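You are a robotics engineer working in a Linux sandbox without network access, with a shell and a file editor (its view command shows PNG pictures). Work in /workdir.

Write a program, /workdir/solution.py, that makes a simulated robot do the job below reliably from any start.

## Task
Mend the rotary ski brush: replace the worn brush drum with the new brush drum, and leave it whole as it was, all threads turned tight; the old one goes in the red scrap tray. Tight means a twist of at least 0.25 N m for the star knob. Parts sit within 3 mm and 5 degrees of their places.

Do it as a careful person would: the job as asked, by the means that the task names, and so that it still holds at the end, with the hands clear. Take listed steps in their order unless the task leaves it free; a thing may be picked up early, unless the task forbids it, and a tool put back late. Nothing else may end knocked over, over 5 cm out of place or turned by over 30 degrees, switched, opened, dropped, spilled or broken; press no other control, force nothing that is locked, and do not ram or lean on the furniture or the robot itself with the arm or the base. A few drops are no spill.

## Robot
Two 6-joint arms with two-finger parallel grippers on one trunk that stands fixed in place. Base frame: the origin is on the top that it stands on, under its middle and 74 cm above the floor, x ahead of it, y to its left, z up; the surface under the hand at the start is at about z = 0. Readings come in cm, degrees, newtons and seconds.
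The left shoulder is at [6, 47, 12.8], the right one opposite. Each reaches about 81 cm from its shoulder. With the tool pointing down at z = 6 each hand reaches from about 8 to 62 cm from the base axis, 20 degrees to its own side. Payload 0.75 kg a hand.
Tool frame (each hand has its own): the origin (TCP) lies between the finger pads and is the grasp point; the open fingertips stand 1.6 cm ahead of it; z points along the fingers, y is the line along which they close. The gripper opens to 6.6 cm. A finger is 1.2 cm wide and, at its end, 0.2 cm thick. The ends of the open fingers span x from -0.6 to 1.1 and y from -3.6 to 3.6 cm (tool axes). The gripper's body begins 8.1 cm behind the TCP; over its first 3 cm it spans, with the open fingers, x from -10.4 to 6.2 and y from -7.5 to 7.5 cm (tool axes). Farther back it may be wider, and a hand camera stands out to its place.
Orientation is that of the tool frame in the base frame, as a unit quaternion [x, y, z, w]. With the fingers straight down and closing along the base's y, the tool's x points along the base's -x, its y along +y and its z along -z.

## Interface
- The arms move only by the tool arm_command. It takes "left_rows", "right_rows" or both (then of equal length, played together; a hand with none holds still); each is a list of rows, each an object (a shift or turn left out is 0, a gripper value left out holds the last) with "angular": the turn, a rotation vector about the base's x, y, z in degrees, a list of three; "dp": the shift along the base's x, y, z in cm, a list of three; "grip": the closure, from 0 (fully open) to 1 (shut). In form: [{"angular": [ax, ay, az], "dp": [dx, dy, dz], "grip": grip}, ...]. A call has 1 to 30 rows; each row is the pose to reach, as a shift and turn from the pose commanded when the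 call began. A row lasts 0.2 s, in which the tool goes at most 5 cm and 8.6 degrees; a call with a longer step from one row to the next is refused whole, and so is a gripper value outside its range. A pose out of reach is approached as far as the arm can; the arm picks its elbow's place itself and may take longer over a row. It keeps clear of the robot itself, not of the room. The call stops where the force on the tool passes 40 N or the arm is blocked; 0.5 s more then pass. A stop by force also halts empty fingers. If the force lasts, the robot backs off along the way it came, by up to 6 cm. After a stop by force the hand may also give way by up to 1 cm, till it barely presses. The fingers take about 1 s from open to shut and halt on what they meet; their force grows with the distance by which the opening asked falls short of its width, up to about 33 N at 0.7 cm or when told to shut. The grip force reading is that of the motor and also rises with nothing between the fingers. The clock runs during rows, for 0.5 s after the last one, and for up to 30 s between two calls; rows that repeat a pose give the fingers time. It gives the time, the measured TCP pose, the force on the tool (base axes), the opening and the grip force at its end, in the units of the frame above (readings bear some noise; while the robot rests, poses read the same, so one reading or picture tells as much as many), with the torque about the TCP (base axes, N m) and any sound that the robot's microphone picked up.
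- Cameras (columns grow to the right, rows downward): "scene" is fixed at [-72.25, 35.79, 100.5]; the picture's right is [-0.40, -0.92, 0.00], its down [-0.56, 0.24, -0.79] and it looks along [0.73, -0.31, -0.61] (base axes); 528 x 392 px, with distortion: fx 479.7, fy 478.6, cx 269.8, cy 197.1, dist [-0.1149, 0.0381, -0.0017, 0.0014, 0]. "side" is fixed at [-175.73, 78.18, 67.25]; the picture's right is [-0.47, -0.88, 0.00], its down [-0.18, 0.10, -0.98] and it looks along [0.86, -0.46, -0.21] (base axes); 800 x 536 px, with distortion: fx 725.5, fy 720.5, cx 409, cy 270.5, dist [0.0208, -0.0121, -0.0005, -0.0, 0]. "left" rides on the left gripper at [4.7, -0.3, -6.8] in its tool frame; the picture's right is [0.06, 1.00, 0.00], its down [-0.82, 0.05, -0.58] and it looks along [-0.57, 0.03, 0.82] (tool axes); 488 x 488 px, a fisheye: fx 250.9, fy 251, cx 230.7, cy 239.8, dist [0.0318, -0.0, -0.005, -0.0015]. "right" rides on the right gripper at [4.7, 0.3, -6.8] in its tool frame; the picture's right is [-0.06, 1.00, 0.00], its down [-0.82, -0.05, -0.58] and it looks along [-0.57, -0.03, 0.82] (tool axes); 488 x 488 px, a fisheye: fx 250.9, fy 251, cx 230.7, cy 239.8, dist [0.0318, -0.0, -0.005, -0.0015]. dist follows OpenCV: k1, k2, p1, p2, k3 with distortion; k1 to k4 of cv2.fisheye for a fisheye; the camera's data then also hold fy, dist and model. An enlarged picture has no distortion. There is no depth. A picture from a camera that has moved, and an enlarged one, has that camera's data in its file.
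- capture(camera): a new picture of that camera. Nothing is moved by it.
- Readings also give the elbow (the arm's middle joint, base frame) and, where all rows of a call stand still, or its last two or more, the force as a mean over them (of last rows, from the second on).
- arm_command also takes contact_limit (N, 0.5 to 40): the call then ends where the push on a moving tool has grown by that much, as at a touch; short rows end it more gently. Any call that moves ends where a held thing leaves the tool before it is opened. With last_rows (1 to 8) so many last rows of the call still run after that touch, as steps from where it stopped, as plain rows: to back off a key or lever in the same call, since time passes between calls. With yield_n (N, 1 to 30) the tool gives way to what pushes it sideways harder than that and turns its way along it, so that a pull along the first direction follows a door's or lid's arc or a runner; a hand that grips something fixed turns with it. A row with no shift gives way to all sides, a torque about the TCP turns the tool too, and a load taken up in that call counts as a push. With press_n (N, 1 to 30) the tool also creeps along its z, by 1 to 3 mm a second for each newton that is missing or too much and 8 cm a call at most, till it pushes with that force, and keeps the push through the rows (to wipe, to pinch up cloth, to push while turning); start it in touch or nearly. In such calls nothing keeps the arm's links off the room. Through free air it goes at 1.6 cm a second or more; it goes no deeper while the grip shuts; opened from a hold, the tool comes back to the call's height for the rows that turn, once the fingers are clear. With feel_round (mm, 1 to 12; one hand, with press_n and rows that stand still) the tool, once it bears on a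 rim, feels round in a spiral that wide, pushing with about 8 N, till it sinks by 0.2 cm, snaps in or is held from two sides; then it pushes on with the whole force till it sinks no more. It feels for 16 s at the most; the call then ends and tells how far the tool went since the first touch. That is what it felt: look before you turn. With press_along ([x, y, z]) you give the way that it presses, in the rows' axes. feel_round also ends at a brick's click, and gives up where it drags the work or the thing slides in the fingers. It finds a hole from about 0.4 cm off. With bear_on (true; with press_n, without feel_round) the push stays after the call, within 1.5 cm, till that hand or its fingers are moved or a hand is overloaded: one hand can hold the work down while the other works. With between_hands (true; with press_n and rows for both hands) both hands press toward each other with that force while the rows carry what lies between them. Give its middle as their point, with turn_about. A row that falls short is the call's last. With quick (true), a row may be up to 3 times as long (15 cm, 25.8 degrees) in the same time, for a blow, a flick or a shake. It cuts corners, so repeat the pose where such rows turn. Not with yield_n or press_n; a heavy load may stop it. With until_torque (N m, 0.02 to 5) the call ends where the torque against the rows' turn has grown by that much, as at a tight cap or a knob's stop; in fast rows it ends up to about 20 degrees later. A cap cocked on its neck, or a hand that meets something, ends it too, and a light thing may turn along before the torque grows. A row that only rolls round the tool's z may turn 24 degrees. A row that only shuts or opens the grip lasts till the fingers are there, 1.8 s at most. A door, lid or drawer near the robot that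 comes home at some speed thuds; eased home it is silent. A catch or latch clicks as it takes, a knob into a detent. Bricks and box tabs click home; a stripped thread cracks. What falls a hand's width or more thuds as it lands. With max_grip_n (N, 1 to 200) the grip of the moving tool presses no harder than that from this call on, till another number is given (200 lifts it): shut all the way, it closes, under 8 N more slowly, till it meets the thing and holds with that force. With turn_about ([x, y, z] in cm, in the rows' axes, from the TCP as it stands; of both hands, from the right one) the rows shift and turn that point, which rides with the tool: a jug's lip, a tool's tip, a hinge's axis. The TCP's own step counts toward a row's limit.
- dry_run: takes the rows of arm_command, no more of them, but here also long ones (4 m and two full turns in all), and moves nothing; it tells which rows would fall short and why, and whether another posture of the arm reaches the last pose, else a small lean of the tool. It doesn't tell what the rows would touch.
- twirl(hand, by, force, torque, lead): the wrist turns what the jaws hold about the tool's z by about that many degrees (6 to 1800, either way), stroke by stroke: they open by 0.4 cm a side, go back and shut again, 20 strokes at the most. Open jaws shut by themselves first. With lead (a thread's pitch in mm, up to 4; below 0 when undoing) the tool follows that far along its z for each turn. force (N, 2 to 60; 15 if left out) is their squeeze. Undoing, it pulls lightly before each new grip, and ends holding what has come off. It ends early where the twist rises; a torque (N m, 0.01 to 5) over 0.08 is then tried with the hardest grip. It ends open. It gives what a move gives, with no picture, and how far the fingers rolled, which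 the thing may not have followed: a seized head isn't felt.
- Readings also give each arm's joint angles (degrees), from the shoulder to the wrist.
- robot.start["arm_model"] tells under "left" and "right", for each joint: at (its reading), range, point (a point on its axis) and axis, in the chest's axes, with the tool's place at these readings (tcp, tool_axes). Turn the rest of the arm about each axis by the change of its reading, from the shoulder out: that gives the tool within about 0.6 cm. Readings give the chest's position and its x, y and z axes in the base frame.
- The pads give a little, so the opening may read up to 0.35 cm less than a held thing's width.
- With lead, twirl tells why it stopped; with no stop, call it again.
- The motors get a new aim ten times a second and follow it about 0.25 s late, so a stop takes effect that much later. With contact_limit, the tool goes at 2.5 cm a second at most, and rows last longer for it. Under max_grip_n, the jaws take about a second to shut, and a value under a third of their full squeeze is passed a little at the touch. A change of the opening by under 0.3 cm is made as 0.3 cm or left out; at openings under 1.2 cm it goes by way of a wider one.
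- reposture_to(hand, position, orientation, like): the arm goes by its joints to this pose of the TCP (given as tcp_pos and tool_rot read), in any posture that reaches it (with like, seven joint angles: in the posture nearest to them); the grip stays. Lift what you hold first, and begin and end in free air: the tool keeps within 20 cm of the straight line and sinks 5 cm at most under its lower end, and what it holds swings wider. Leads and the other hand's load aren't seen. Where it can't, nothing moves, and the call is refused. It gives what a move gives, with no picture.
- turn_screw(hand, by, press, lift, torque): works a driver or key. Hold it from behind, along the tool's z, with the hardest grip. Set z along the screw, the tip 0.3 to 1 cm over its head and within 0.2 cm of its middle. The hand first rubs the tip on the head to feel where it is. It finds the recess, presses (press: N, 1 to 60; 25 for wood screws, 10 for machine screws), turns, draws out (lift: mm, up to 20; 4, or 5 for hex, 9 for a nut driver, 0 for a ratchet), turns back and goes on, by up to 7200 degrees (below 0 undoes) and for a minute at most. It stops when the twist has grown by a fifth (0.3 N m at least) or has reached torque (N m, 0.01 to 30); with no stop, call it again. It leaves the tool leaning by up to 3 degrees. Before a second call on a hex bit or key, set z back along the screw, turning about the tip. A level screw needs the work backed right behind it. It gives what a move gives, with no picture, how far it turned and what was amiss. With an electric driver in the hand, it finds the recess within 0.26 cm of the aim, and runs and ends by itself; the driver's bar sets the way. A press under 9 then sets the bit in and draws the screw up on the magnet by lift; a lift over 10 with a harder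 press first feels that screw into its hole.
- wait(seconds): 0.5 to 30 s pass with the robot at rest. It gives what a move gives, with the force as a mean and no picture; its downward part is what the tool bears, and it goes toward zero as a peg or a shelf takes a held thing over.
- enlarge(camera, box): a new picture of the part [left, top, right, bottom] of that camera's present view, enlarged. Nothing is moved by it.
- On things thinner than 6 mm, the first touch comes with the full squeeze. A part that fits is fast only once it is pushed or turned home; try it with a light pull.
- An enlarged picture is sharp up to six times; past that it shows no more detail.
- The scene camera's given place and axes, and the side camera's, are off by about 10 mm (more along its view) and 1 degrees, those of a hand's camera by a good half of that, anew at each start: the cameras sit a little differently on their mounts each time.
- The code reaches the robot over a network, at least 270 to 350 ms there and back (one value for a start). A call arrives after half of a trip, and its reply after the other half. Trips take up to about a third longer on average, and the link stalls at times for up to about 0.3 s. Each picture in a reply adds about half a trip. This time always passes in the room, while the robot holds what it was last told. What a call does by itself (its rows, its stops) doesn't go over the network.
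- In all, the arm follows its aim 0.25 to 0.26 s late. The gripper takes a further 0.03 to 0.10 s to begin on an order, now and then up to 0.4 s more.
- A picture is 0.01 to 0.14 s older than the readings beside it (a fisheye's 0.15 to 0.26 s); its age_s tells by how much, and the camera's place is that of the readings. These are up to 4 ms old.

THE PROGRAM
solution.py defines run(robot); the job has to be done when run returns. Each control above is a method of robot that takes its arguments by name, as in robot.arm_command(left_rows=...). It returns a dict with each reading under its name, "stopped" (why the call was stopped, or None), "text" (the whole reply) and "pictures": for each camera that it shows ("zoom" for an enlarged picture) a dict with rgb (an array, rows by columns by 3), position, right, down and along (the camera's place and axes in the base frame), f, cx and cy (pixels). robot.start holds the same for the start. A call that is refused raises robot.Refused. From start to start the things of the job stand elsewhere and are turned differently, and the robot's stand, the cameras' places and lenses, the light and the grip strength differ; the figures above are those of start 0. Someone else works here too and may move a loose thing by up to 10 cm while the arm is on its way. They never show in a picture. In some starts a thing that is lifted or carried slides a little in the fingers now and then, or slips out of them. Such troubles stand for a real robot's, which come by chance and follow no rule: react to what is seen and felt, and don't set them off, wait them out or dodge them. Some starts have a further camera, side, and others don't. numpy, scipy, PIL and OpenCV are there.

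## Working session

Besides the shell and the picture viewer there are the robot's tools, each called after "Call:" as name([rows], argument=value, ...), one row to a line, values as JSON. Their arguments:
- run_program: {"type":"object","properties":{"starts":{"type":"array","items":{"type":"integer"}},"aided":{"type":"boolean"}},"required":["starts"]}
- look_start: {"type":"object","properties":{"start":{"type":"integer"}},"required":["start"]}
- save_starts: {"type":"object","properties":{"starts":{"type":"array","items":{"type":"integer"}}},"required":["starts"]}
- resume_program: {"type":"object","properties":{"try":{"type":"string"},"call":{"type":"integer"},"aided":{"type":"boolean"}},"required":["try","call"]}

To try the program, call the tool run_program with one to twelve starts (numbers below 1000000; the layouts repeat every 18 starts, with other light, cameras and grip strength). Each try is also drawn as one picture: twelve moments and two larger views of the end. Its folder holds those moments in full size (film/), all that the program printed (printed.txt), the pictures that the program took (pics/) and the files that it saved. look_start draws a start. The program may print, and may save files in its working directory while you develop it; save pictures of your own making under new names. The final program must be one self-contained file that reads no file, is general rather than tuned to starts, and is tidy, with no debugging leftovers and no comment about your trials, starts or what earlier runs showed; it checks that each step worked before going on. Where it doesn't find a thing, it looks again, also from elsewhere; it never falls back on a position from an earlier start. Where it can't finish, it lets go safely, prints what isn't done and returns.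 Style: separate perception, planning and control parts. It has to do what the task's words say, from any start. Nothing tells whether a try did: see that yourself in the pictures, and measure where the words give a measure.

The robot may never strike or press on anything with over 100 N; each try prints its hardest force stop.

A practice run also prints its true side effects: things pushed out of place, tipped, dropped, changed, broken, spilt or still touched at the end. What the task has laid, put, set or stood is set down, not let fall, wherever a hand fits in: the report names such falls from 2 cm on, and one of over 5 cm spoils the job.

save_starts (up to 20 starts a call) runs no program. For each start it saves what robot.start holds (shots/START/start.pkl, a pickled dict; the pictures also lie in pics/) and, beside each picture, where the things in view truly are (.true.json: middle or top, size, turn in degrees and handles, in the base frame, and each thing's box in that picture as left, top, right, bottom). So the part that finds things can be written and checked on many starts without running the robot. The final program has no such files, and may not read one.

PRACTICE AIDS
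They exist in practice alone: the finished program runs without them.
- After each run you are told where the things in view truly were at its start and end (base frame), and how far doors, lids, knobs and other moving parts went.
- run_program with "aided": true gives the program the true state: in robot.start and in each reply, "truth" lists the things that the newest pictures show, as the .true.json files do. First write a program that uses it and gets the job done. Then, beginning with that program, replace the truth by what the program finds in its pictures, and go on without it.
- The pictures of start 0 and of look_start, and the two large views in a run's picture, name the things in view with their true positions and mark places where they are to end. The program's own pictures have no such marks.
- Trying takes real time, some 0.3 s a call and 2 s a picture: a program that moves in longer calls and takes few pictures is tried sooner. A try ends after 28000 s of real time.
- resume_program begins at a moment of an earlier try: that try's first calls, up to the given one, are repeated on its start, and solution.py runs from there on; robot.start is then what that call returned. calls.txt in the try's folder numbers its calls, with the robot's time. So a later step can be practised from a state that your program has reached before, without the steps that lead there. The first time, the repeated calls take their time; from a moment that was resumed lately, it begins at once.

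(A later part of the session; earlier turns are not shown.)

```bash
cd /workdir; cat src/50_arm.py src/55_calib.py src/60_planning.py
```

```text
# =============================================================================
# Control: the arm and its camera
# =============================================================================

FULL_OPENING = 6.6
JOINT_SLACK = np.array([0.25, 0.4, 0.5, 0.18, 0.12, 0.22])    # how far friction makes a joint trail its aim
USUAL_SAG = np.array([0, -0.5, -0.5, 0, 0.05, 0])             # how far weight does
JOINT_SCATTER = 0.17                                          # and how unevenly it comes to rest


class Arm:
    """The right arm. All poses that it takes and gives are true ones, as far as it is calibrated."""

    def __init__(self, robot):
        self.robot = robot
        self.chain = Kinematics(robot.start)
        self.shoulder = self.chain.points[0]
        self.joint_offsets = np.zeros(6)
        self.flange = np.eye(4)
        self.load = None                # the part in the jaws
        self.hold = np.eye(4)           # its pose in the tool's axes
        self.read(robot.start)
        self.sag = USUAL_SAG.copy()
        self.sag_doubt = np.full(6, 0.1)
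        self.aim = self.joints + self.sag
        self.goal = self.pose
        self.lens = View(robot.start["pictures"]["right"])
        self.stated_mount = inverse(self.chain.forward(self.joints)) @ self.lens.stated
        self.mount = self.stated_mount

    def read(self, reply):
        self.opening = reply["right_grip_width"]
        self.twist = reply["right_wrist_torque"][2]
        coarse = np.array(reply["right_joint angles"])[self.chain.live]
        tool, jacobian = self.chain.jacobian(coarse)
        self.joints = coarse + np.linalg.pinv(jacobian[:3]) @ (reply["right_tcp_pos"] - tool[:3, 3])

    def pose_at(self, joints):
        return self.chain.forward(joints + self.joint_offsets) @ self.flange

    @property
    def pose(self):
        return self.pose_at(self.joints)

    @property
    def height(self):
        return self.pose[2, 3]

    def posture(self, target):
        joints = self.chain.posture(target @ inverse(self.flange))
        return None if joints is None else joints - self.joint_offsets

    def joint_path(self, poses):
        path = [self.joints + self.joint_offsets]
        for target in poses:
            path.append(self.chain.solve(target @ inverse(self.flange), path[-1]))
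            if path[-1] is None:
                raise Mishap("a pose is out of the arm's reach")
        return np.array(path) - self.joint_offsets

    def sweep(self, origin, target):
        """Poses on the way from origin (left out) to target on which all joints turn evenly."""
        first, last = self.posture(origin), self.posture(target)
        if first is None or last is None:
            raise Mishap("a pose is out of the arm's reach")
        way = [self.pose_at(joints) for joints in np.linspace(first, last, 11)]
        steps = np.array([gap(b, a) for a, b in zip(way, way[1:])]).reshape(-1, 2, 3)
        count = int(np.ceil(10 * (np.linalg.norm(steps, axis=2) / (4, 7)).max() + 1e-6))
        return [self.pose_at(joints) for joints in np.linspace(first, last, count + 1)[1:]]

    def rows(self, stated_poses):
        origin = self.chain.forward(self.aim)
        return [{"dp": way[:3].tolist(), "angular": way[3:].tolist()} for way in (gap(p, origin) for p in stated_poses)]

    def can_take(self, target):
        """Whether the arm would come down to this pose, and a little nearer, without meeting itself."""
        nearer = moved(target, -0.3 * heading(yaw_toward(target[:3, 3] - self.shoulder)))
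        high = [at_height(end, max(20, end[2, 3])) for end in (self.pose, nearer)]
        way = self.joint_path([high[0], *self.sweep(*high)[::3], high[1], nearer])[1:]
        reply = self.robot.dry_run(right_rows=self.rows(self.chain.forward(joints + self.sag) for joints in way))
        return "would fall short" not in reply["text"]

    def play(self, aims, opening=None):
        """Sets the jaws, then takes the joints' aims through the given ones. Tells whether nothing stopped it."""
        steps = [self.chain.forward(self.aim)]
        for aim in aims:
            steps += line(steps[-1], self.chain.forward(aim), 4.8, 8.4)
        steps = steps[opening is None:]
        stopped = False
        while steps and not stopped:
            batch, steps = steps[:30], steps[30:]
            rows = self.rows(batch)
            if opening is not None:
                rows[0]["grip"] = 1 - min(opening, FULL_OPENING) / FULL_OPENING
            reply = self.robot.arm_command(right_rows=rows)
            self.read(reply)
            self.aim = self.chain.solve(batch[-1], self.joints)
            stopped = bool(reply["stopped"]) or "out of reach" in reply["text"]
        if stopped:
            self.read(self.robot.wait(seconds=1.0))
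            self.start_afresh()
        if self.load and self.opening < self.load.width - 0.7:
            part, self.load = self.load, None
            raise Mishap(f"the {part.name} slipped out of the fingers")
        return not stopped

    def start_afresh(self):
        """After a call that ended early, the arm is told to stay where it is."""
        self.aim = self.joints.copy()
        self.sag_doubt += 0.1

    def follow(self, poses, opening=None, free=True):
        """Goes through poses, aiming each joint ahead by as much as it trails.
        From a move through free air it learns how far the joints sag."""
        path = self.joint_path(poses)
        lead = np.clip(self.aim - self.joints - self.sag, -JOINT_SLACK, JOINT_SLACK)
        aims = []
        for before, after in zip(path, path[1:]):
            share = np.clip(np.abs(after - before) / 0.2, 0, 1)
            lead = lead + share * (np.sign(after - before) * JOINT_SLACK - lead)
            aims.append(after + self.sag + lead)
        self.goal = poses[-1]
        self.sag_doubt += 0.002 + (0.006 * np.ptp(path[:, 1:5], axis=0).max()) ** 2
        if not self.play(aims, opening):
            raise Mishap("the arm was stopped on its way")
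        if free:
            telling = np.abs(path[-1] - path[max(-3, -len(path))]) > 0.4
            gain = telling * self.sag_doubt / (self.sag_doubt + JOINT_SCATTER ** 2)
            self.sag += gain * (path[-1] - self.joints)
            self.sag_doubt *= 1 - gain

    def go(self, target, opening=None, free=True):
        self.follow(line(self.pose, target), opening, free)

    def settle(self, target):
        """Comes down to target till the hand is right over its place."""
        for _ in range(3):
            self.go(moved(target, 0.8 * UP))
            self.go(target)
            if apart(self.pose, target) < 0.12:
                break

    def lower(self, poses):
        """Goes down through poses, one at a time, till it meets something. Tells whether it did."""
        usual = np.clip(self.height - self.goal[2, 3], -0.15, 0.1)
        for target in poses:
            if target[2, 3] < self.height:
                self.follow([target], free=False)
                lag = self.height - target[2, 3]
                if lag > usual + 0.28:
                    return True
                usual += 0.4 * (lag - usual)
        return False

    def ease(self):
        """Stops pressing or pulling."""
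        self.go(at_height(self.goal, self.height), free=False)

    def rises(self):
        """Pulls lightly on what the jaws hold. Tells whether that came along; if not, it eases off."""
        start = self.height
        for pull, least in ((0.35, 0.17), (0.9, 0.6)):
            self.go(at_height(self.goal, start + pull), free=False)
            if self.height - start < least:
                self.go(at_height(self.goal, start), free=False)
                return False
        return True

    def feel_for_hole(self):
        self.read(self.robot.arm_command(right_rows=[{}] * 3, press_n=6, press_along=[0, 0, -1], feel_round=5))
        self.start_afresh()
        self.goal = at_height(self.goal, self.height)

    def grip(self, opening):
        self.play([], opening)

    def view(self, picture, through_load=False):
        """A picture of the hand's camera with its true pose, and with the fingers and the load masked."""
        view = View(picture)
        view.joints = self.chain.posture(view.stated @ inverse(self.stated_mount))
        view.tool = self.pose_at(view.joints)
        view.camera = view.tool @ self.mount
        for side in (1, -1):
            view.hide(apply(view.tool, (np.array(FINGER_CORNERS) + (0, self.opening / 2, 0)) * (1, side, 1)))
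        if self.load and not through_load:
            view.hide(apply(view.tool @ self.hold, np.r_[self.load.rim(0), self.load.rim(self.load.face)]))
        return view

    def look(self):
        return self.view(self.robot.capture(camera="right")["pictures"]["right"])

    def look_at(self, point, radius, through_load=False):
        """An enlarged picture of the hand's camera that takes in a ball of this radius about point."""
        self.lens.camera = self.pose @ self.mount
        size = np.array(self.lens.rgb.shape[1::-1])
        angle = np.arctan(radius / np.linalg.norm(point - self.lens.camera[:3, 3]))
        half = np.clip(self.lens.picture["f"] * angle, size.min() / 12, size.min() / 2)
        centre = np.clip(self.lens.project(point), half, size - half)
        box = [int(round(v)) for v in (*(centre - half), *(centre + half))]
        return self.view(self.robot.enlarge(camera="right", box=box)["pictures"]["zoom"], through_load)


def calibrate_mount(arm, picture):
    """Finds the camera's true seat on the hand from the fingers in its picture. Tells whether it did."""
    view, fingers = View(picture, arm.stated_mount), finger_outline(arm.opening)
    shifts = grid((1.2, 0.1), (1.2, 0.1), (2.1, 0.15)) @ arm.stated_mount[:3, :3].T
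    guess, _ = search_pose(view, fingers, np.eye(4), shifts, blur=1.2)
    found, share = fit_pose(view, fingers, guess, (1, 1, 1, 0.2, 0.2, 0.2), (4, 3, 2))
    arm.mount = inverse(found) @ arm.stated_mount
    return share > 0.5


def calibrate_joints(arm, sightings):
    """Finds the joints' offsets from sightings (joint readings, pose in the camera's axes) of the stand.
    Gives the stand's pose, or None if the sightings don't agree."""
    first = arm.pose_at(sightings[0][0]) @ arm.mount @ sightings[0][1]
    tip = pose(SHAFT_TIP * UP)
    scatter = np.repeat([0.05, 0.2], 3)

    def unpack(values):
        arm.joint_offsets = np.r_[0, values[:5]]
        arm.flange = nudge(values[5:11])
        return upright(np.r_[first[:2, 3], 0] + values[11:14], yaw_of(first) + values[14])

    def misses(values):
        stand = unpack(values)
        errors = [gap(arm.pose_at(joints) @ arm.mount @ seen @ tip, stand @ tip) for joints, seen in sightings]
        return np.r_[(np.array(errors) / scatter).ravel(),
                     values[:5] / 2.0, values[5:8] / 0.05, values[8:11] / 0.5, values[13] / 0.15]

    result = least_squares(misses, np.zeros(15), loss="soft_l1", f_scale=2.0)
    stand = unpack(result.x)
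    worst = np.abs(result.fun[:6 * len(sightings)]).reshape(-1, 6).max(1)
    return stand if (worst < 4).sum() >= 4 else None


# =============================================================================
# Planning: where the hand has room
# =============================================================================

LEAN = 42                       # puts the camera over the part and keeps the shoulder off the trunk
SHOULDER_LIMIT = 76.0           # past this turn of the first joint the arm meets the trunk
USUAL_SIDE = -86                # where the wrist best lies, counted from the direction away from the shoulder
USUAL_REACH = 32.0
FINGERTIP_SETBACK = 1.6         # standing back this far, the hand holds a part with its very tips
HAND_BALLS = np.array([         # x, y, z in tool axes, and radius
    (0.2, 3.4, 0.9, 0.7), (0.2, -3.4, 0.9, 0.7), (0.0, 3.9, -1.5, 1.4), (0.0, -3.9, -1.5, 1.4),
    (0.0, 4.2, -4.7, 2.2), (0.0, -4.2, -4.7, 2.2), (0.0, 5.0, -9.8, 2.8), (0.0, -5.0, -9.8, 2.8),
    (-9.3, 1.0, -10.6, 1.5), (-9.3, -1.0, -10.6, 1.5), (-7.5, 0.0, -13.0, 3.2), (-5.0, 0.0, -10.5, 2.4),
    (5.0, 0.0, -9.0, 3.2), (0.0, 0.0, -11.0, 3.5), (0.0, 0.0, -16.0, 4.5), (0.0, 0.0, -21.0, 5.5),
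])


def hand_pose(position, azimuth, lean=LEAN):
    return pose(position, leaning(azimuth, lean))


def azimuth_of(tool):
    """The direction in which the wrist lies, seen from the TCP."""
    return np.degrees(np.arctan2(-tool[0, 1], tool[1, 1]))


def grasp_pose(part, place, azimuth, setback=None):
    setback = part.setback if setback is None else setback
    return hand_pose(place[:3, 3] + part.grasp * UP + setback * heading(azimuth), azimuth)


def putting(hold, position, azimuth):
    """The hand's pose that stands a held part upright at position, with the wrist toward azimuth."""
    tool = pose(position) @ inverse(hold)
    return swung(tool, position, azimuth - azimuth_of(tool))


class Planner:
    """Chooses poses and ways for the hand among the things on the table."""

    def __init__(self, arm, table):
        self.arm = arm
        self.table = table

    def clearance(self, tool, ignore=()):
        """The least gap between the hand and anything else."""
        return float((self.table.distance(apply(tool, HAND_BALLS[:, :3]), ignore) - HAND_BALLS[:, 3]).min())

    def room(self, tool):
        """The same for the hand with what it carries."""
        room = self.clearance(tool)
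        if self.arm.load:
            foot = np.r_[self.arm.load.rim(0), [(0, 0, 0)]]
            room = min(room, self.table.distance(apply(tool @ self.arm.hold, foot)).min())
        return room

    def freedom(self, tool):
        """How many degrees the joints stay from their limits in this pose."""
        joints = self.arm.posture(tool)
        if joints is None:
            return -np.inf
        low, high = self.arm.chain.range.T
        return min((joints - low).min(), (high - joints).min(), SHOULDER_LIMIT - abs(joints[0]))

    def outward(self, place):
        return yaw_toward(place[:3, 3] - self.arm.shoulder)

    def comfort(self, tool, ignore=()):
        """How well the hand can work in this pose and come down to it; minus infinity if not at all."""
        clearance = self.clearance(tool, ignore)
        if clearance < -1:
            return -np.inf
        freedom = min(self.freedom(tool), self.freedom(at_height(tool, 24)))
        if freedom < 1:
            return -np.inf
        unusual = abs(wrap(azimuth_of(tool) - self.outward(tool) - USUAL_SIDE))
        return min(clearance, 4) - 3 * max(0, 1.5 - clearance) + 0.2 * min(freedom, 10) - 0.012 * unusual

    def azimuths(self, place, yaw=0.0, step=0):
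        """The directions to consider for the wrist at a place, at whole steps from yaw."""
        outward = self.outward(place)
        return [outward + side for side in wrap(np.arange(0, 360, step or 10) + yaw - outward) if side < 35]

    def choose(self, tools, merits, purpose):
        """The best of some poses among those that the arm can take."""
        for k in np.argsort(merits)[::-1]:
            if np.isfinite(merits[k]) and self.arm.can_take(tools[k]):
                return tools[k]
        raise Mishap(f"the hand has no room to {purpose}")

    def seatings(self, part, hold):
        """The hand's poses in which a part, held like this, sits on the shaft."""
        seat = self.table.seat(part)
        azimuths = self.azimuths(seat, azimuth_of(seat @ inverse(hold)), part.key)
        return [putting(hold, seat[:3, 3], azimuth) for azimuth in azimuths]

    def seating(self, part, hold):
        tools = self.seatings(part, hold)
        return self.choose(tools, [self.comfort(tool, [STAND]) for tool in tools], f"fit the {part.name}")

    def taking_off(self, part):
        tools = [grasp_pose(part, self.table.seat(part), azimuth) for azimuth in self.azimuths(self.table.seat(part))]
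        return self.choose(tools, [self.comfort(tool, [STAND]) for tool in tools], f"take off the {part.name}")

    def grasps(self, part, place):
        """The ways to pick a part up, and their merits. They allow for how it will have to sit on the shaft."""
        tools, merits = [], []
        for azimuth in self.azimuths(place, yaw_of(place), part.flats):
            for share in (0, 0.5, 1):
                tool = grasp_pose(part, place, azimuth, part.setback + share * (FINGERTIP_SETBACK - part.setback))
                merit = self.comfort(tool, [part]) - 3 * share
                if part.key and np.isfinite(merit):
                    merit += max([-10] + [self.comfort(end, [STAND]) for end in self.seatings(part, inverse(tool) @ place)])
                tools.append(tool)
                merits.append(merit)
        return tools, merits

    def picking_up(self, part):
        return self.choose(*self.grasps(part, self.table.places[part]), f"pick up the {part.name}")

    def strokes(self, middle_of_knob):
        """The middle azimuth and the lean with which the hand best swings through a sixth of a turn."""
        for lean in (LEAN, LEAN + 4, LEAN + 8):
            middles = self.azimuths(pose(middle_of_knob), step=5)
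            comforts = [self.comfort(hand_pose(middle_of_knob, azimuth, lean), [STAND]) for azimuth in sorted(middles)]
            merits = np.lib.stride_tricks.sliding_window_view(comforts, 13).min(1)
            if np.isfinite(merits.max()):
                return sorted(middles)[6 + merits.argmax()], lean
        raise Mishap("the hand has no room to turn the knob")

    def tray_poses(self, hold):
        floor = at_height(self.table.places[TRAY], TRAY_FLOOR)
        tools = [putting(hold, floor[:3, 3], azimuth) for azimuth in self.azimuths(floor)]
        return tools, [self.comfort(tool, [TRAY, WORN_DRUM]) for tool in tools]

    def reserved(self):
        """Hand poses that are still to come, so that nothing gets put in their way."""
        table = self.table
        tools = [self.best(*self.tray_poses(inverse(grasp_pose(WORN_DRUM, np.eye(4), 0))))]
        tools += [self.best(*self.grasps(NEW_DRUM, table.places[NEW_DRUM]))] if NEW_DRUM in table.places else []
        stand = table.seat(NEW_DRUM)
        return tools + [grasp_pose(NEW_DRUM, stand, self.outward(stand) + USUAL_SIDE + turn) for turn in (-30, 0, 30)]

    @staticmethod
    def best(tools, merits):
        return tools[int(np.argmax(merits))]

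    def free_spots(self, part):
        """Points on the bare top where a part is in nobody's way, and the merit of each."""
        table = self.table
        spots = table.cells[::2, ::2].reshape(-1, 3)
        spots = spots[look_up(signed_distance(table.bare), spots) < -part.radius - 2]
        hands = np.concatenate([np.c_[apply(tool, HAND_BALLS[:, :3]), HAND_BALLS[:, 3]] for tool in self.reserved()])
        aside = np.linalg.norm(spots[:, None, :2] - hands[:, :2], axis=2) - part.radius
        spare = (column_distance(aside, hands[:, 2] - part.size[3]) - hands[:, 3]).min(1)
        spare = np.minimum(spare, table.distance(spots) - part.radius - 1)
        reach = np.linalg.norm(spots - self.arm.shoulder * (1, 1, 0), axis=1)
        way = np.linalg.norm(spots - table.places[STAND][:3, 3], axis=1)
        merits = np.minimum(spare, 4) - 0.15 * np.abs(reach - USUAL_REACH) - 0.02 * way
        return spots[spare > 1], merits[spare > 1]

    def parking(self, part, hold):
        """The hand's pose that sets a held part down out of the way, turned so that it is easy to fit again."""
        stand = self.table.places[STAND]
        natural = azimuth_of(stand @ inverse(hold)) - self.outward(stand) if part.key == 360 else USUAL_SIDE
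        options = []
        for spot, merit in zip(*self.free_spots(part)):
            for side in USUAL_SIDE + np.arange(-40, 41, 20):
                options.append((putting(hold, spot, self.outward(pose(spot)) + side), merit - 0.02 * abs(wrap(side - natural))))
        options.sort(key=lambda option: -option[1] - min(self.clearance(option[0]), 4))
        return self.choose([tool for tool, _ in options[:60]], [self.comfort(tool) + merit for tool, merit in options[:60]],
                           f"set the {part.name} down")

    def viewpoint(self, target, back, height):
        """A pose at least this high over the top, and so far back from target, from which the camera sees it."""
        azimuths = self.azimuths(target, step=20)
        tools = [hand_pose(np.r_[target[:2, 3], level] + back * heading(azimuth), azimuth)
                 for level in (height, max(height, CLUTTER_HEIGHT + 2)) for azimuth in azimuths]
        merits = [self.comfort(tool) + min(self.room(tool), 2) - 0.1 * tool[2, 3] for tool in tools]
        return self.choose(tools, merits, "look")

    def route(self, target):
        """The lowest clear way to target: up, across and down."""
        start = self.arm.pose
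        if apart(start, target) < 0.5 and abs(wrap(azimuth_of(start) - azimuth_of(target))) < 5:
            return line(start, target)
        enough = min(2.5, *(self.room(at_height(end, 42)) - 0.5 for end in (start, target)))
        best, best_room = None, -1.0
        for height in np.arange(min(start[2, 3], target[2, 3]), 42, 2.0):
            ends = [at_height(end, max(height, end[2, 3])) for end in (start, target)]
            if min(map(self.freedom, ends)) > -1:
                across = self.arm.sweep(*ends)
                room = min(map(self.room, across))
                if room > best_room + 0.3 or room >= enough:
                    best, best_room = line(start, ends[0]) + across + line(ends[1], target), room
                if room >= enough:
                    break
        if best is None:
            raise Mishap("there is no clear way for the hand")
        return best
```

```bash
cd /workdir; cat src/70_job.py
```

```text
# =============================================================================
# Control: looking about
# =============================================================================

SURVEY = (((38, -40, 32), -90), ((33, -22, 32), -70), ((15, -22, 30), -30))         # TCP, azimuth of the wrist
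WIDER_SURVEY = (((22, -8, 32), -40), ((48, -22, 32), -110), ((42, -52, 32), -110), ((24, -36, 32), -60))
STATIONS = ((0, 24, 0, 38), (6, 21, -56, 35), (0, 18, -31, 42), (6, 19, 0, 20),     # how far back, height,
            (0, 19, 0, 55), (0, 18, 29, 42), (0, 18, 0, 38))                        # swing of the wrist, lean


class Scout:
    """Takes the camera to things and keeps the table's record of them true."""

    def __init__(self, arm, table, planner):
        self.arm, self.table, self.planner = arm, table, planner
        self.pictures = [arm.lens.picture]

    def travel(self, target, opening=None):
        self.arm.follow(self.planner.route(target), opening)

    def tour(self, stops):
        for position, azimuth in stops:
            self.travel(hand_pose(position, azimuth, 35))
            yield self.arm.look()

    def get_bearings(self):
        """Maps the top, finds the things on it, and calibrates the arm against the brush."""
        if not (calibrate_mount(self.arm, self.pictures[0]) or calibrate_mount(self.arm, self.arm.look().picture)):
            self.arm.mount = self.arm.stated_mount
        self.pictures += [view.picture for view in self.tour(SURVEY if len(self.pictures) == 1 else WIDER_SURVEY)]
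        self.table.places.clear()
        self.read_survey(STAND, NEW_DRUM, TRAY)
        self.calibrate()
        self.read_survey(NEW_DRUM, TRAY)

    def read_survey(self, *things):
        views = [self.arm.view(picture) for picture in self.pictures]
        self.table.map_bare(views)
        for thing in things:
            self.record(thing, self.find(thing, views))
        self.table.map_clutter()

    def find(self, thing, views):
        return find_thing(WHOLE_BRUSH if thing is STAND and GUARD in self.table.stack else thing, views, self.table)

    def record(self, thing, place):
        if place is None:
            raise Mishap(f"the {thing.name} is not to be seen")
        self.table.places[thing] = place

    def calibrate(self):
        arm, brush, sightings = self.arm, self.table.places[STAND], []
        middle, _ = self.planner.strokes(brush[:3, 3] + 18 * UP)
        for back, height, swing, lean in STATIONS:
            station = hand_pose(brush[:3, 3] + height * UP + back * heading(middle + swing), middle + swing, lean)
            if self.planner.freedom(station) > 1 and self.planner.room(station) > 0:
                self.travel(station)
                view = arm.look_at(apply(brush, 11 * UP), 7.5)
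                seen = sight(view, WHOLE_BRUSH, brush, reach=3, rise=1.2, turn=6, tilt=5)
                if seen is not None:
                    sightings.append((view.joints, inverse(view.camera) @ seen))
                    brush = upright(apply(seen, SHAFT_TIP * UP) - SHAFT_TIP * UP, yaw_of(seen))
        self.record(STAND, calibrate_joints(arm, sightings) if len(sightings) >= 4 else None)

    def search(self, thing):
        """Looks for a thing that is not where it was: from above that place, then from all over."""
        last, views = self.table.places[thing], []
        self.travel(self.planner.viewpoint(last, back=10 * bool(self.arm.load), height=28))
        for view in itertools.chain([self.arm.look()], self.tour(SURVEY + WIDER_SURVEY)):
            views.append(view)
            place = self.find(thing, views[-4:])
            if place is not None:
                break
        self.record(thing, place)

    def glance(self, thing):
        """With a part in the hand, looks past it at a thing. Tells whether that is still in its place."""
        place = self.table.places[thing]
        self.travel(self.planner.viewpoint(place, back=14, height=max(20, 15 + self.arm.load.grasp)))
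        view = self.arm.look_at(apply(place, thing.face * UP), thing.radius + 2)
        seen = sight(view, thing, place, reach=2.2, turn=12)
        if seen is None:
            self.search(thing)
        elif apart(seen, place) > (0.8 if thing is STAND else 0):
            self.record(thing, seen)
        return seen is not None and apart(seen, place) < 0.8

    def inspect_stand(self):
        """Measures the stand from right above it. Gives the picture."""
        for _ in range(4):
            stand = self.table.places[STAND]
            self.travel(self.planner.viewpoint(stand, back=0, height=18.5), FULL_OPENING)
            view = self.arm.look_at(apply(stand, 11 * UP), 6)
            seen = sight(view, STAND, stand, reach=2.2, turn=12)
            if seen is None:
                self.search(STAND)
                continue
            shaft = None if KNOB in self.table.stack else sight(view, SHAFT, seen, reach=0.3)
            self.record(STAND, seen if shaft is None else upright(shaft[:3, 3], yaw_of(seen)))
            if apart(seen, stand) < 1.2:
                return view
        raise Mishap("the stand cannot be measured")

    def seated(self, part):
        """The part's pose on the shaft, or None if it is not seen in its seat."""
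        view = self.inspect_stand()
        seat = self.table.seat(part)
        seen = sight(view, part, seat, reach=0.5, rise=1.2)
        return seen if seen is not None and apart(seen, seat) < 0.4 and abs(seen[2, 3] - part.seat) < 0.8 else None

    def close_look(self, part):
        place = self.table.places[part]
        view = self.arm.look_at(apply(place, part.face * UP), part.radius + 2.2)
        return sight(view, part, place, reach=2.2, rise=1.2)

    def approach(self, part):
        """Brings the hand over a part on the top, till it sees it there. Gives the pose to grasp it in."""
        for _ in range(6):
            place, tool = self.table.places[part], self.planner.picking_up(part)
            self.travel(moved(tool, 4.5 * UP), FULL_OPENING)
            seen = self.close_look(part)
            if seen is None:
                self.search(part)
                continue
            self.record(part, seen)
            if apart(seen, place) < 1.2 and abs(wrap(yaw_of(seen) - yaw_of(place), part.period or 360)) < 8:
                return seen @ inverse(place) @ tool
        raise Mishap(f"the {part.name} cannot be made out")

    def measure_hold(self):
        """Sees how the part now sits in the fingers, for it may have slid."""
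        arm, part = self.arm, self.arm.load
        view = arm.look_at(apply(arm.pose @ arm.hold, part.face * UP), part.radius + 1, through_load=True)
        seen = sight(view, part, view.tool @ arm.hold, reach=0.8, rise=1.2, turn=12, tilt=5)
        if seen is None:
            raise Mishap(f"the {part.name} sits badly in the fingers")
        arm.hold = inverse(view.tool) @ seen


# =============================================================================
# Control: handling the parts
# =============================================================================

class Handler:
    """Takes parts off the shaft or the top, and puts them there."""

    def __init__(self, scout):
        self.scout, self.arm, self.table, self.planner = scout, scout.arm, scout.table, scout.planner

    def grasp(self, part, place, tool):
        """From above, takes hold of the part at place and lifts it a little."""
        arm = self.arm
        arm.go(moved(tool, 2.6 * UP), part.width + 2.2)
        if arm.lower([moved(tool, height * UP) for height in (1.5, 0.7, 0)]) and arm.height > tool[2, 3] + 0.6:
            raise Mishap(f"the fingers met something over the {part.name}")
        arm.grip(0)
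        if abs(arm.opening - part.width) > 0.5:
            raise Mishap(f"the fingers missed the {part.name}")
        self.lift(part, place)

    def lift(self, part, place):
        arm, table = self.arm, self.table
        arm.load, arm.hold = part, inverse(arm.pose) @ place
        table.places.pop(part, None)
        if part in table.stack:
            table.stack.remove(part)
        arm.go(moved(arm.goal, 1.5 * UP))

    def lift_over_shaft(self):
        foot = (self.arm.pose @ self.arm.hold)[2, 3]
        self.arm.go(moved(self.arm.goal, max(0, SHAFT_TIP + 2 - foot) * UP))

    def take_off(self, part):
        seen = self.scout.seated(part)
        if seen is None:
            raise Mishap(f"the {part.name} is not seen on the shaft")
        tool = self.planner.taking_off(part)
        self.scout.travel(at_height(tool, max(tool[2, 3] + 3, SHAFT_TIP + 2)))
        self.grasp(part, upright(self.table.seat(part)[:3, 3], yaw_of(seen)), tool)
        self.lift_over_shaft()

    def pick_up(self, part):
        tool = self.scout.approach(part)
        self.grasp(part, self.table.places[part], tool)

    def let_go(self):
        arm, part = self.arm, self.arm.load
        arm.ease()
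        arm.load = None
        arm.go(moved(arm.goal, 4.5 * UP), part.width + 1.1)

    def set_down(self, tool):
        """Stands the held part where it would be with the hand in this pose, feeling for the ground."""
        arm, part = self.arm, self.arm.load
        position = (tool @ arm.hold)[:3, 3]
        self.scout.travel(moved(tool, 3 * UP))
        self.scout.measure_hold()
        tool = putting(arm.hold, position, azimuth_of(tool))
        arm.go(moved(tool, 1.4 * UP))
        if not arm.lower(line(arm.goal, moved(tool, -1.8 * UP), 0.4)):
            raise Mishap(f"there is nothing under the {part.name}")
        place = arm.pose @ arm.hold
        self.table.places[part] = upright(place[:3, 3], yaw_of(place))
        self.let_go()
        seen = self.scout.close_look(part)
        if seen is None:
            self.scout.search(part)
        else:
            self.scout.record(part, seen)

    def park(self):
        self.set_down(self.planner.parking(self.arm.load, self.arm.hold))

    def hover_over_shaft(self, tool):
        """Holds the part's bore just over the shaft. Gives the hand's pose with the part in its seat."""
        arm, part = self.arm, self.arm.load
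        if not self.scout.glance(STAND):
            raise Mishap("the stand has been moved")
        self.scout.travel(moved(tool, (SHAFT_TIP + 2 - part.seat) * UP))
        self.scout.measure_hold()
        if part.key:
            tool = min(self.planner.seatings(part, arm.hold), key=lambda end: abs(wrap(azimuth_of(end) - azimuth_of(tool))))
        else:
            tool = putting(arm.hold, self.table.seat(part)[:3, 3], azimuth_of(tool))
        if self.planner.freedom(tool) < 0.5:
            raise Mishap(f"the {part.name} sits too crookedly in the fingers")
        arm.settle(moved(tool, (SHAFT_TIP + 0.5 - part.seat - part.bore) * UP))
        return tool

    def put_on(self):
        """Slides the held part down the shaft to its seat."""
        arm, part = self.arm, self.arm.load
        tool = self.hover_over_shaft(self.planner.seating(part, arm.hold))
        entered = moved(tool, (SHAFT_TIP - 0.7 - part.seat - part.bore) * UP)
        near = moved(tool, 0.8 * UP)
        way = line(arm.goal, entered, 0.41) + line(entered, near, 1.0) + line(near, moved(tool, -1.2 * UP), 0.41)
        for _ in range(3):
            if not arm.lower(way):
                raise Mishap(f"the {part.name} missed the shaft")
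            if arm.height < tool[2, 3] + 0.8:
                self.table.stack.append(part)
                self.let_go()
                return
            arm.feel_for_hole()
        raise Mishap(f"the {part.name} does not go onto the shaft")


# =============================================================================
# Control: turning the knob
# =============================================================================

UNDO, TIGHTEN = 1, -1
LEAD = 0.125 / 360              # cm to the degree
THREAD = 0.72                   # how far the knob is from its seat when it leaves the thread
JAWS_APART = 5.4
TIGHT = 0.42                    # N m: well over what is asked, and under what turns the whole stand


class Turner:
    """Turns the knob a sixth of a turn at a time, by swinging the hand round the shaft."""

    def __init__(self, handler):
        self.handler, self.scout, self.arm, self.table = handler, handler.scout, handler.arm, handler.table
        self.undone = 0.0           # degrees from tight
        self.axis = self.yaw = self.middle = self.lean = None

    @property
    def knob(self):
        return upright(np.r_[self.axis, KNOB.seat + np.clip(self.undone * LEAD, 0, THREAD)], self.yaw)

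    def tool(self, azimuth):
        return hand_pose(apply(self.knob, KNOB.grasp * UP), azimuth, self.lean)

    def arc(self, first, last, step=7.5):
        count = int(np.ceil(abs(last - first) / step - 0.3)) or 1
        return [self.tool(azimuth) for azimuth in np.linspace(first, last, count + 1)[1:]]

    def span(self, way):
        """The azimuths at which the next stroke begins, square to the knob's flats, and ends."""
        last = self.middle + 30 * way
        return last - way * ((way * (last - self.yaw) - 4) % 60 + 4), last

    def note(self, seen):
        if seen is None:
            raise Mishap("the knob is not seen on the shaft")
        self.axis, self.yaw = seen[:2, 3], yaw_of(seen)

    def reach(self, way):
        """Puts the open jaws round the knob."""
        view = self.scout.inspect_stand()
        self.note(sight(view, KNOB, moved(self.table.seat(KNOB), THREAD / 2 * UP), reach=0.6, rise=0.8))
        self.middle, self.lean = self.handler.planner.strokes(apply(self.knob, KNOB.grasp * UP))
        tool = self.tool(self.span(way)[0])
        self.scout.travel(moved(tool, 3 * UP))
        self.arm.go(tool, JAWS_APART)

    def turn(self, first, last, opening=None):
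        self.arm.follow(self.arc(first, last), opening, free=False)
        if abs(self.arm.opening - KNOB.width) > 0.3:
            raise Mishap("the fingers missed the knob")
        self.undone += last - first
        self.yaw = last

    def swing_back(self, way, look):
        self.arm.follow(self.arc(self.yaw, self.span(way)[0]), JAWS_APART)
        if look:
            view = self.arm.look_at(apply(self.knob, KNOB.face * UP), KNOB.radius + 1)
            self.note(sight(view, KNOB, self.knob, reach=0.6, rise=0.4, turn=12))
            self.arm.go(self.tool(self.span(way)[0]))

    def take_off(self):
        self.reach(UNDO)
        for count in range(1, 50):
            self.turn(*self.span(UNDO), opening=0)
            if self.undone * LEAD > THREAD - 0.07 and self.arm.rises():
                self.handler.lift(KNOB, at_height(self.knob, self.arm.height - KNOB.grasp))
                return
            self.swing_back(UNDO, look=count % 8 == 1)
        raise Mishap("the knob does not come off")

    def start_thread(self):
        """Sets the held knob on the shaft and turns it till a light pull shows that it has caught."""
        arm, seat = self.arm, self.table.seat(KNOB)
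        self.axis = seat[:2, 3]
        self.middle, self.lean = self.handler.planner.strokes(apply(seat, (KNOB.grasp + THREAD) * UP))
        tool = self.handler.hover_over_shaft(putting(arm.hold, seat[:3, 3], self.middle + 25))
        if not arm.lower(line(arm.goal, moved(tool, -0.3 * UP), 0.3)):
            raise Mishap("the knob missed the shaft")
        pressing = at_height(tool, arm.height - 0.3)
        arm.follow([swung(pressing, seat[:3, 3], -turn) for turn in np.linspace(7, 50, 7)], free=False)
        if arm.rises():
            raise Mishap("the knob's thread did not catch")
        self.yaw = yaw_of(arm.pose @ arm.hold)
        self.undone = min(self.undone, THREAD / LEAD + 90) - 50
        self.table.stack.append(KNOB)
        self.handler.let_go()

    def tighten(self):
        """Runs the knob down, the last turns in small steps, till its twist has grown by TIGHT."""
        self.reach(TIGHTEN)
        twists = []
        for count in itertools.count(1):
            first, last = self.span(TIGHTEN)
            if self.undone > 240 or len(twists) < 1:
                self.turn(first, last, opening=0)
                twists.append(self.arm.twist)
                if twists[-1] > np.median(twists) + TIGHT:
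                    break
            elif self.creep(first, last, np.median(twists)):
                break
            if self.undone < -300:
                raise Mishap("the knob does not get tight")
            self.swing_back(TIGHTEN, look=count % 8 == 1)
        self.arm.go(moved(self.arm.goal, 4 * UP), JAWS_APART)

    def creep(self, first, last, idle):
        """One stroke in small steps. Tells whether the knob got tight in it."""
        self.arm.grip(0)
        twist = 0
        while first > last and twist < TIGHT:
            step = min(first - last, 12 if twist < 0.12 else 5)
            self.turn(first, first - step)
            first, twist = first - step, self.arm.twist - idle
        return twist >= TIGHT


# =============================================================================
# The job
# =============================================================================

class Job:
    """The steps of the repair. Each can be begun anew from whatever a mishap has left."""

    def __init__(self, robot):
        self.robot = robot
        self.arm, self.table = Arm(robot), Table()
        self.planner = Planner(self.arm, self.table)
        self.scout = Scout(self.arm, self.table, self.planner)
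        self.handler = Handler(self.scout)
        self.turner = Turner(self.handler)

    def steps(self):
        return [("find the things", self.scout.get_bearings),
                ("take off the star knob", lambda: self.remove(KNOB)),
                ("take off the dust guard", lambda: self.remove(GUARD)),
                ("take off the clamp disc", lambda: self.remove(DISC)),
                ("put the worn drum in the scrap tray", self.scrap),
                ("fit the new drum", lambda: self.fit(NEW_DRUM)),
                ("fit the clamp disc", lambda: self.fit(DISC)),
                ("fit the dust guard", lambda: self.fit(GUARD)),
                ("tighten the star knob", self.screw_on),
                ("check that the worn drum is in the tray", self.check_tray)]

    def fetch(self, part):
        if part not in self.table.stack:
            self.handler.pick_up(part)
        elif part is KNOB:
            self.turner.take_off()
        else:
            self.handler.take_off(part)

    def remove(self, part):
        if part in self.table.stack:
            self.fetch(part)
            self.handler.park()

    def in_tray(self):
        places = self.table.places
        return WORN_DRUM in places and block_distance(places[WORN_DRUM][:3, 3], places[TRAY], (*TRAY.size[:3], 9)) < -2.5

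    def scrap(self):
        if not self.in_tray():
            self.fetch(WORN_DRUM)
            if not self.scout.glance(TRAY):
                self.scout.glance(TRAY)
            self.handler.set_down(self.planner.choose(*self.planner.tray_poses(self.arm.hold), "reach into the tray"))
        self.check_tray_from_here()

    def check_tray_from_here(self):
        place = self.table.places[TRAY]
        self.scout.travel(self.planner.viewpoint(place, back=0, height=18), FULL_OPENING)
        seen = sight(self.arm.look_at(apply(place, TRAY.face * UP), TRAY.radius + 2), TRAY, place, reach=2.2, turn=12)
        if seen is None:
            self.scout.search(TRAY)
        else:
            self.scout.record(TRAY, seen)
        seen = self.scout.close_look(WORN_DRUM)
        if seen is None:
            self.scout.search(WORN_DRUM)
        else:
            self.scout.record(WORN_DRUM, seen)
        if not self.in_tray():
            raise Mishap("the worn drum is not in the tray")

    def check_tray(self):
        self.scrap()

    def fit(self, part):
        if part not in self.table.stack:
            self.fetch(part)
            self.handler.put_on()
        seen = self.scout.seated(part)
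        if seen is None:
            self.table.stack.remove(part)
            self.look_for(part, self.table.places[STAND])
            raise Mishap(f"the {part.name} is not in its seat")
        if part is GUARD and abs(wrap(yaw_of(seen) - yaw_of(self.table.places[STAND]))) > 2.5:
            self.fetch(part)
            raise Mishap("the dust guard is askew")

    def screw_on(self):
        if KNOB not in self.table.stack:
            self.fetch(KNOB)
            self.turner.start_thread()
        self.turner.tighten()
        seen = self.scout.seated(KNOB)
        if seen is None or seen[2, 3] > KNOB.seat + 0.45:
            self.fetch(KNOB)
            raise Mishap("the knob got tight above its seat")

    def look_for(self, part, where):
        """Finds a part that left the fingers over this place."""
        if apart(where, self.table.places[STAND]) < 2 and self.scout.seated(part) is not None:
            self.table.stack.append(part)
        else:
            self.table.places[part] = at_height(upright(where[:3, 3]), 0)
            self.scout.search(part)

    def recover(self):
        """Gets back to an empty hand in free air, with every part accounted for."""
        arm, table = self.arm, self.table
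        if arm.load:
            if apart(arm.pose @ arm.hold, table.places[STAND]) < 5:
                self.handler.lift_over_shaft()
            self.handler.park()
        where = arm.pose
        arm.go(at_height(arm.pose, max(arm.height, 19)), min(arm.opening + 1.5, FULL_OPENING) if arm.opening > 1 else 3)
        arm.grip(FULL_OPENING)
        if NEW_DRUM in table.places or TRAY in table.places:
            for part in (KNOB, GUARD, DISC, WORN_DRUM, NEW_DRUM):
                if part not in table.stack and part not in table.places:
                    self.look_for(part, where)
            self.scout.inspect_stand()

    def insist(self, step):
        for attempt in range(5):
            try:
                if attempt:
                    self.recover()
                step()
                return True
            except (Mishap, self.robot.Refused) as trouble:
                print(f"Trouble: {trouble}")
        return False

    def withdraw(self):
        """Sets down whatever is held and takes the hand up and away."""
        if self.arm.load:
            self.recover()
        self.arm.go(at_height(self.arm.pose, max(self.arm.height, 20)), FULL_OPENING)
        self.scout.travel(hand_pose(*SURVEY[0], 35))


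def run(robot):
    job = Job(robot)
    steps = job.steps()
    while steps and job.insist(steps[0][1]):
        steps.pop(0)
    job.insist(job.withdraw)
    print("Not done: " + "; ".join(name for name, _ in steps) if steps else "The brush is mended.")
```

```bash
cd /workdir; cat dev/dbg.py dev/lib.py dev/show.py dev/build.sh dev/main.py; ls runs | tail -8; ls runs/027_start36
```

```text
import pickle, os, copyreg, time, functools, traceback
np.set_printoptions(precision=2, suppress=True, linewidth=190)
NAMES = {'star knob': 'star knob', 'dust guard': 'dust guard', 'clamp disc': 'clamp disc', 'worn drum': 'worn brush drum', 'new drum': 'new brush drum', 'scrap tray': 'red scrap tray', 'stand': 'brush stand', 'brush': 'brush stand', 'shaft': 'brush stand'}
THINGS = {t.name: t for t in (STAND, WHOLE_BRUSH, SHAFT, TRAY, KNOB, GUARD, DISC, WORN_DRUM, NEW_DRUM)}
LOG = None
def log(*a):
    if LOG is not None: print(*a, file=LOG, flush=True)
class Spy:
    def __init__(s, robot): s.r = robot; s.start = robot.start; s.Refused = robot.Refused; s.truth = robot.start.get('truth') or []; s.log = []; s.n = 0; s.last = robot.start; s.t = 0
    def __getattr__(s, name):
        def call(**kw):
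            s.n += 1; r = getattr(s.r, name)(**kw)
            if r.get('truth'): s.truth = r['truth'] + [dict(t, stale=True) for t in s.truth if t['name'] not in [u['name'] for u in r['truth']]]
            s.log.append((name, kw, {k: v for k, v in r.items() if k != 'pictures'}))
            if 't' in r:
                s.last = r; s.t = r['t']
                extra = [x for x in r['text'].split('\n') if not x.startswith(('left_', 'right_', 'chest', 't:', 'right joints'))]
                if extra: log('   >>', s.n, str(extra)[:400])
            return r
        return call
    def thing(s, name):
        for t in s.truth:
            if t['name'] == NAMES.get(name, name): return t
        return dict(name=name, centre=[0,0,0], yaw=0, tilt=0, foot_top_z=[0,0], stale=True)
    def brief(s, name):
        t = s.thing(name); return f"{name} {t.get('centre')} y{t['yaw']} t{t.get('tilt')} f{t.get('foot_top_z', [0])[0]}{' (stale)' if t.get('stale') else ''}"
def overlay(view, outline, name, scale=1.5):
    im = cv2.resize(np.clip(255*(view.rgb[:,:,::-1]/255.)**0.7,0,255).astype(np.uint8), None, fx=scale, fy=scale, interpolation=cv2.INTER_CUBIC)
    if outline is not None:
        px = view.project(outline.points)
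        for u, ok in zip((px+0.5)*scale-0.5, view.shows(px)):
            if np.abs(u).max() < 1e4: cv2.circle(im, (int(u[0]*16), int(u[1]*16)), 14, (0,255,0) if ok else (0,0,255), -1, cv2.LINE_AA, 4)
    if name: cv2.imwrite(name, im)
    return im
def enc(x):
    if isinstance(x, Thing): return ('THING', x.name)
    if isinstance(x, dict): return {enc(k): enc(v) for k, v in x.items()}
    if isinstance(x, list): return [enc(v) for v in x]
    return x
def dec(x):
    if isinstance(x, tuple) and len(x) == 2 and isinstance(x[0], str) and x[0] == 'THING': return THINGS[x[1]]
    if isinstance(x, dict): return {dec(k): dec(v) for k, v in x.items()}
    if isinstance(x, list): return [dec(v) for v in x]
    return x
def plain(o): return enc({k: v for k, v in vars(o).items() if not isinstance(v, (Arm, Table, Planner, Scout, Handler, Turner, Kinematics, View, Spy)) and k != 'robot'})
def save_job(job, name, **kw):
    pickle.dump(dict({k: plain(getattr(job, k)) for k in ('arm', 'table', 'scout', 'turner')}, start=job.robot.start, n=job.robot.n, truth=job.robot.truth, **kw), open(name, 'wb'))
def load_job(robot, name):
    d = pickle.load(open(name, 'rb')); robot.start = d['start']; robot.n = d['n']; robot.truth = d['truth']; job = Job(robot)
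    for k in ('arm', 'table', 'scout', 'turner'): vars(getattr(job, k)).update(dec(d[k]))
    return job, d
SIGHTS = []
def instrument(robot, job):
    g = globals(); plain_sight, plain_fit, plain_find = g['sight'], g['fit_pose'], g['find_thing']; last = {}
    def fit(*a, **k):
        r = plain_fit(*a, **k); last['fit'] = r; return r
    def spy_sight(view, thing, guess, **k):
        t0 = time.process_time(); r = plain_sight(view, thing, guess, **k); T, q = last['fit']
        log(f'   sight#{len(SIGHTS)} {thing.name} q{q:.2f}', T[:3,3], f'y{yaw_of(T):.1f} t{tilt_of(T):.1f} d', gap(T, guess)[:3], '|', robot.brief(thing.name), f'{time.process_time()-t0:.1f}s', 'NONE' if r is None else '')
        SIGHTS.append(dict(thing=thing.name, picture=view.picture, camera=view.camera, tool=view.tool, hidden=np.packbits(view.hidden), guess=guess, k=k, found=T, q=q, truth=robot.truth, n=robot.n))
        return r
    def spy_find(thing, views, table):
        t0 = time.process_time(); r = plain_find(thing, views, table)
        log('   find', thing.name, None if r is None else (r[:2,3], round(yaw_of(r))), '|', robot.brief(thing.name), f'{time.process_time()-t0:.1f}s'); return r
    g['sight'], g['fit_pose'], g['find_thing'] = spy_sight, fit, spy_find
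    arm = job.arm
    def state():
        e = gap(arm.pose, arm.goal); r = robot.last
        return f"p{arm.pose[:3,3]} az{azimuth_of(arm.pose):.0f} err{e[:3]} w{arm.opening} F{r['right_wrist_force']} Tz{arm.twist}" + (' | ' + robot.brief(arm.load.name) if arm.load else '')
    def trace(cls, name, level, after=True):
        f = getattr(cls, name)
        @functools.wraps(f)
        def w(self, *a, **k):
            args = ' '.join(x.name if isinstance(x, Thing) else f'{x:.0f}' if isinstance(x, (int, float)) else '' for x in a)
            if level < 2: log(' '*level + f'[{robot.n} {robot.t}] {name} {args}')
            r = f(self, *a, **k)
            if level >= 2: log(' '*level + f'[{robot.n} {robot.t}] {name} {args}', r if isinstance(r, bool) else '', state(), robot.brief('star knob') + ' ' + robot.brief('stand') if name == 'turn' else '')
            return r
        setattr(cls, name, w)
    for cls, names in ((Job, 'remove scrap fit screw_on recover look_for withdraw'), (Scout, 'get_bearings')):
        for n in names.split(): trace(cls, n, 0)
    for cls, names in ((Scout, 'calibrate search glance inspect_stand approach measure_hold'), (Handler, 'grasp take_off let_go set_down put_on'), (Turner, 'reach take_off start_thread tighten')):
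        for n in names.split(): trace(cls, n, 1)
    trace(Turner, 'turn', 2)
    for n in 'follow grip lower rises feel_for_hole'.split(): trace(Arm, n, 4)
    plain_init = Mishap.__init__
    def init(self, *a): log('!!!! MISHAP', robot.n, robot.t, *a, state()); Exception.__init__(self, *a)
    Mishap.__init__ = init
def dev_run(robot, state=None, only=None):
    global LOG
    LOG = open('log.txt', 'w'); robot = Spy(robot); first = 0
    if state: job, d = load_job(robot, state); first = d['step']
    else: job = Job(robot)
    instrument(robot, job); steps = job.steps(); done = True
    try:
        for k in range(first, only or len(steps)):
            if k: save_job(job, f'state{k}.pkl', step=k); log(f'==== step {k} at call {robot.n}')
            if not job.insist(steps[k][1]): print('NOT DONE', steps[k][0]); done = False; break
        if not only: job.insist(job.withdraw)
        else: save_job(job, f'state{only}.pkl', step=only)
        print('done' if done else 'gave up', robot.n, robot.t)
    finally:
        pickle.dump(SIGHTS, open('sights.pkl', 'wb')); pickle.dump(robot.log, open('calls.pkl', 'wb'))
import glob, json, pickle, sys, os
for _f in sorted(glob.glob('/workdir/src/*.py')): exec(compile(open(_f).read(), _f, 'exec'))
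exec(compile(open('/workdir/dev/dbg.py').read(), '/workdir/dev/dbg.py', 'exec'))
def shot(s):
    start = pickle.load(open(f'/workdir/shots/{s}/start.pkl','rb')); seen = {}
    for f in glob.glob(f'/workdir/shots/{s}/pics/*.true.json'):
        d = json.load(open(f)); d = d if isinstance(d, list) else d.get('things', d)
        for t in d: seen[t['name']] = t
    return start, seen
class Stub:
    Refused = KeyError
    def dry_run(s, **k): return {'text': ''}
def load_run(path, s):
    views, log, truth0, cal = pickle.load(open(path + '/views.pkl', 'rb')); r = Stub(); r.start = shot(s % 18)[0]; job = Job(r); arm = job.arm
    arm.joint_offsets, arm.flange, arm.mount = cal['off'], cal['flange'], cal['mount']; out = []
    for tag, pic, joints, truth in views:
        v = arm.view(pic); v.tag = tag; v.truth = {t['name']: t for t in truth}; v.j0 = joints; out.append(v)
    return job, out, log
def load_sights(path):
    out = []
    for s in pickle.load(open(path + '/sights.pkl', 'rb')):
        v = View(s['picture'], s['camera']); v.tool = s['tool']; v.hidden = np.unpackbits(s['hidden'])[:v.hidden.size].reshape(v.hidden.shape) > 0
        s['view'] = v; s['T'] = THINGS[s['thing']]; s['truth'] = {t['name']: t for t in s['truth']}; out.append(s)
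    return out
# usage: show.py cols size run:idx[:zoom] ...
exec(open('/workdir/dev/lib.py').read())
cols, size = int(sys.argv[1]), int(sys.argv[2]); cache = {}; ims = []
for a in sys.argv[3:]:
    r, k, *z = a.split(':'); r = glob.glob(f'/workdir/runs/{r}')[-1] if '_' in r else sorted(glob.glob(f'/workdir/runs/*_start{r}'))[-1]
    if r not in cache: cache[r] = load_sights(r)
    s = cache[r][int(k)]; v = s['view']; z = float(z[0]) if z else 1; sc = size * z / v.rgb.shape[0]
    im = overlay(v, s['T'].outline.at(s['found']), None, sc)
    c = np.clip((v.project(apply(s['found'], s['T'].face*UP)) * sc - size/2).astype(int), 0, im.shape[0] - size) if z > 1 else (0, 0)
    im = cv2.resize(im[c[1]:c[1]+size, c[0]:c[0]+size], (size, size)); cv2.putText(im, f"{a} {s['thing']} {s['q']:.2f} {v.rgb.shape[0]}", (4, 16), 0, 0.55, (255,255,0), 2); ims.append(im)
while len(ims) % cols: ims.append(np.zeros_like(ims[0]))
cv2.imwrite('/workdir/tmp/m.png', np.vstack([np.hstack(ims[i:i+cols]) for i in range(0, len(ims), cols)]))
#!/bin/bash
cd /workdir; cat src/*.py dev/dbg.py $1 > solution.py; python3 -m py_compile solution.py
def run(robot): dev_run(robot)
024_start30
024_start34
024_start35
025_start34
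026_start34
027_start36
027_start39
027_start41
calls.pkl
calls.txt
film
film.png
log.txt
pics
printed.txt
sights.pkl
solution.py
state1.pkl
state2.pkl
state3.pkl
state4.pkl
state5.pkl
state6.pkl
```

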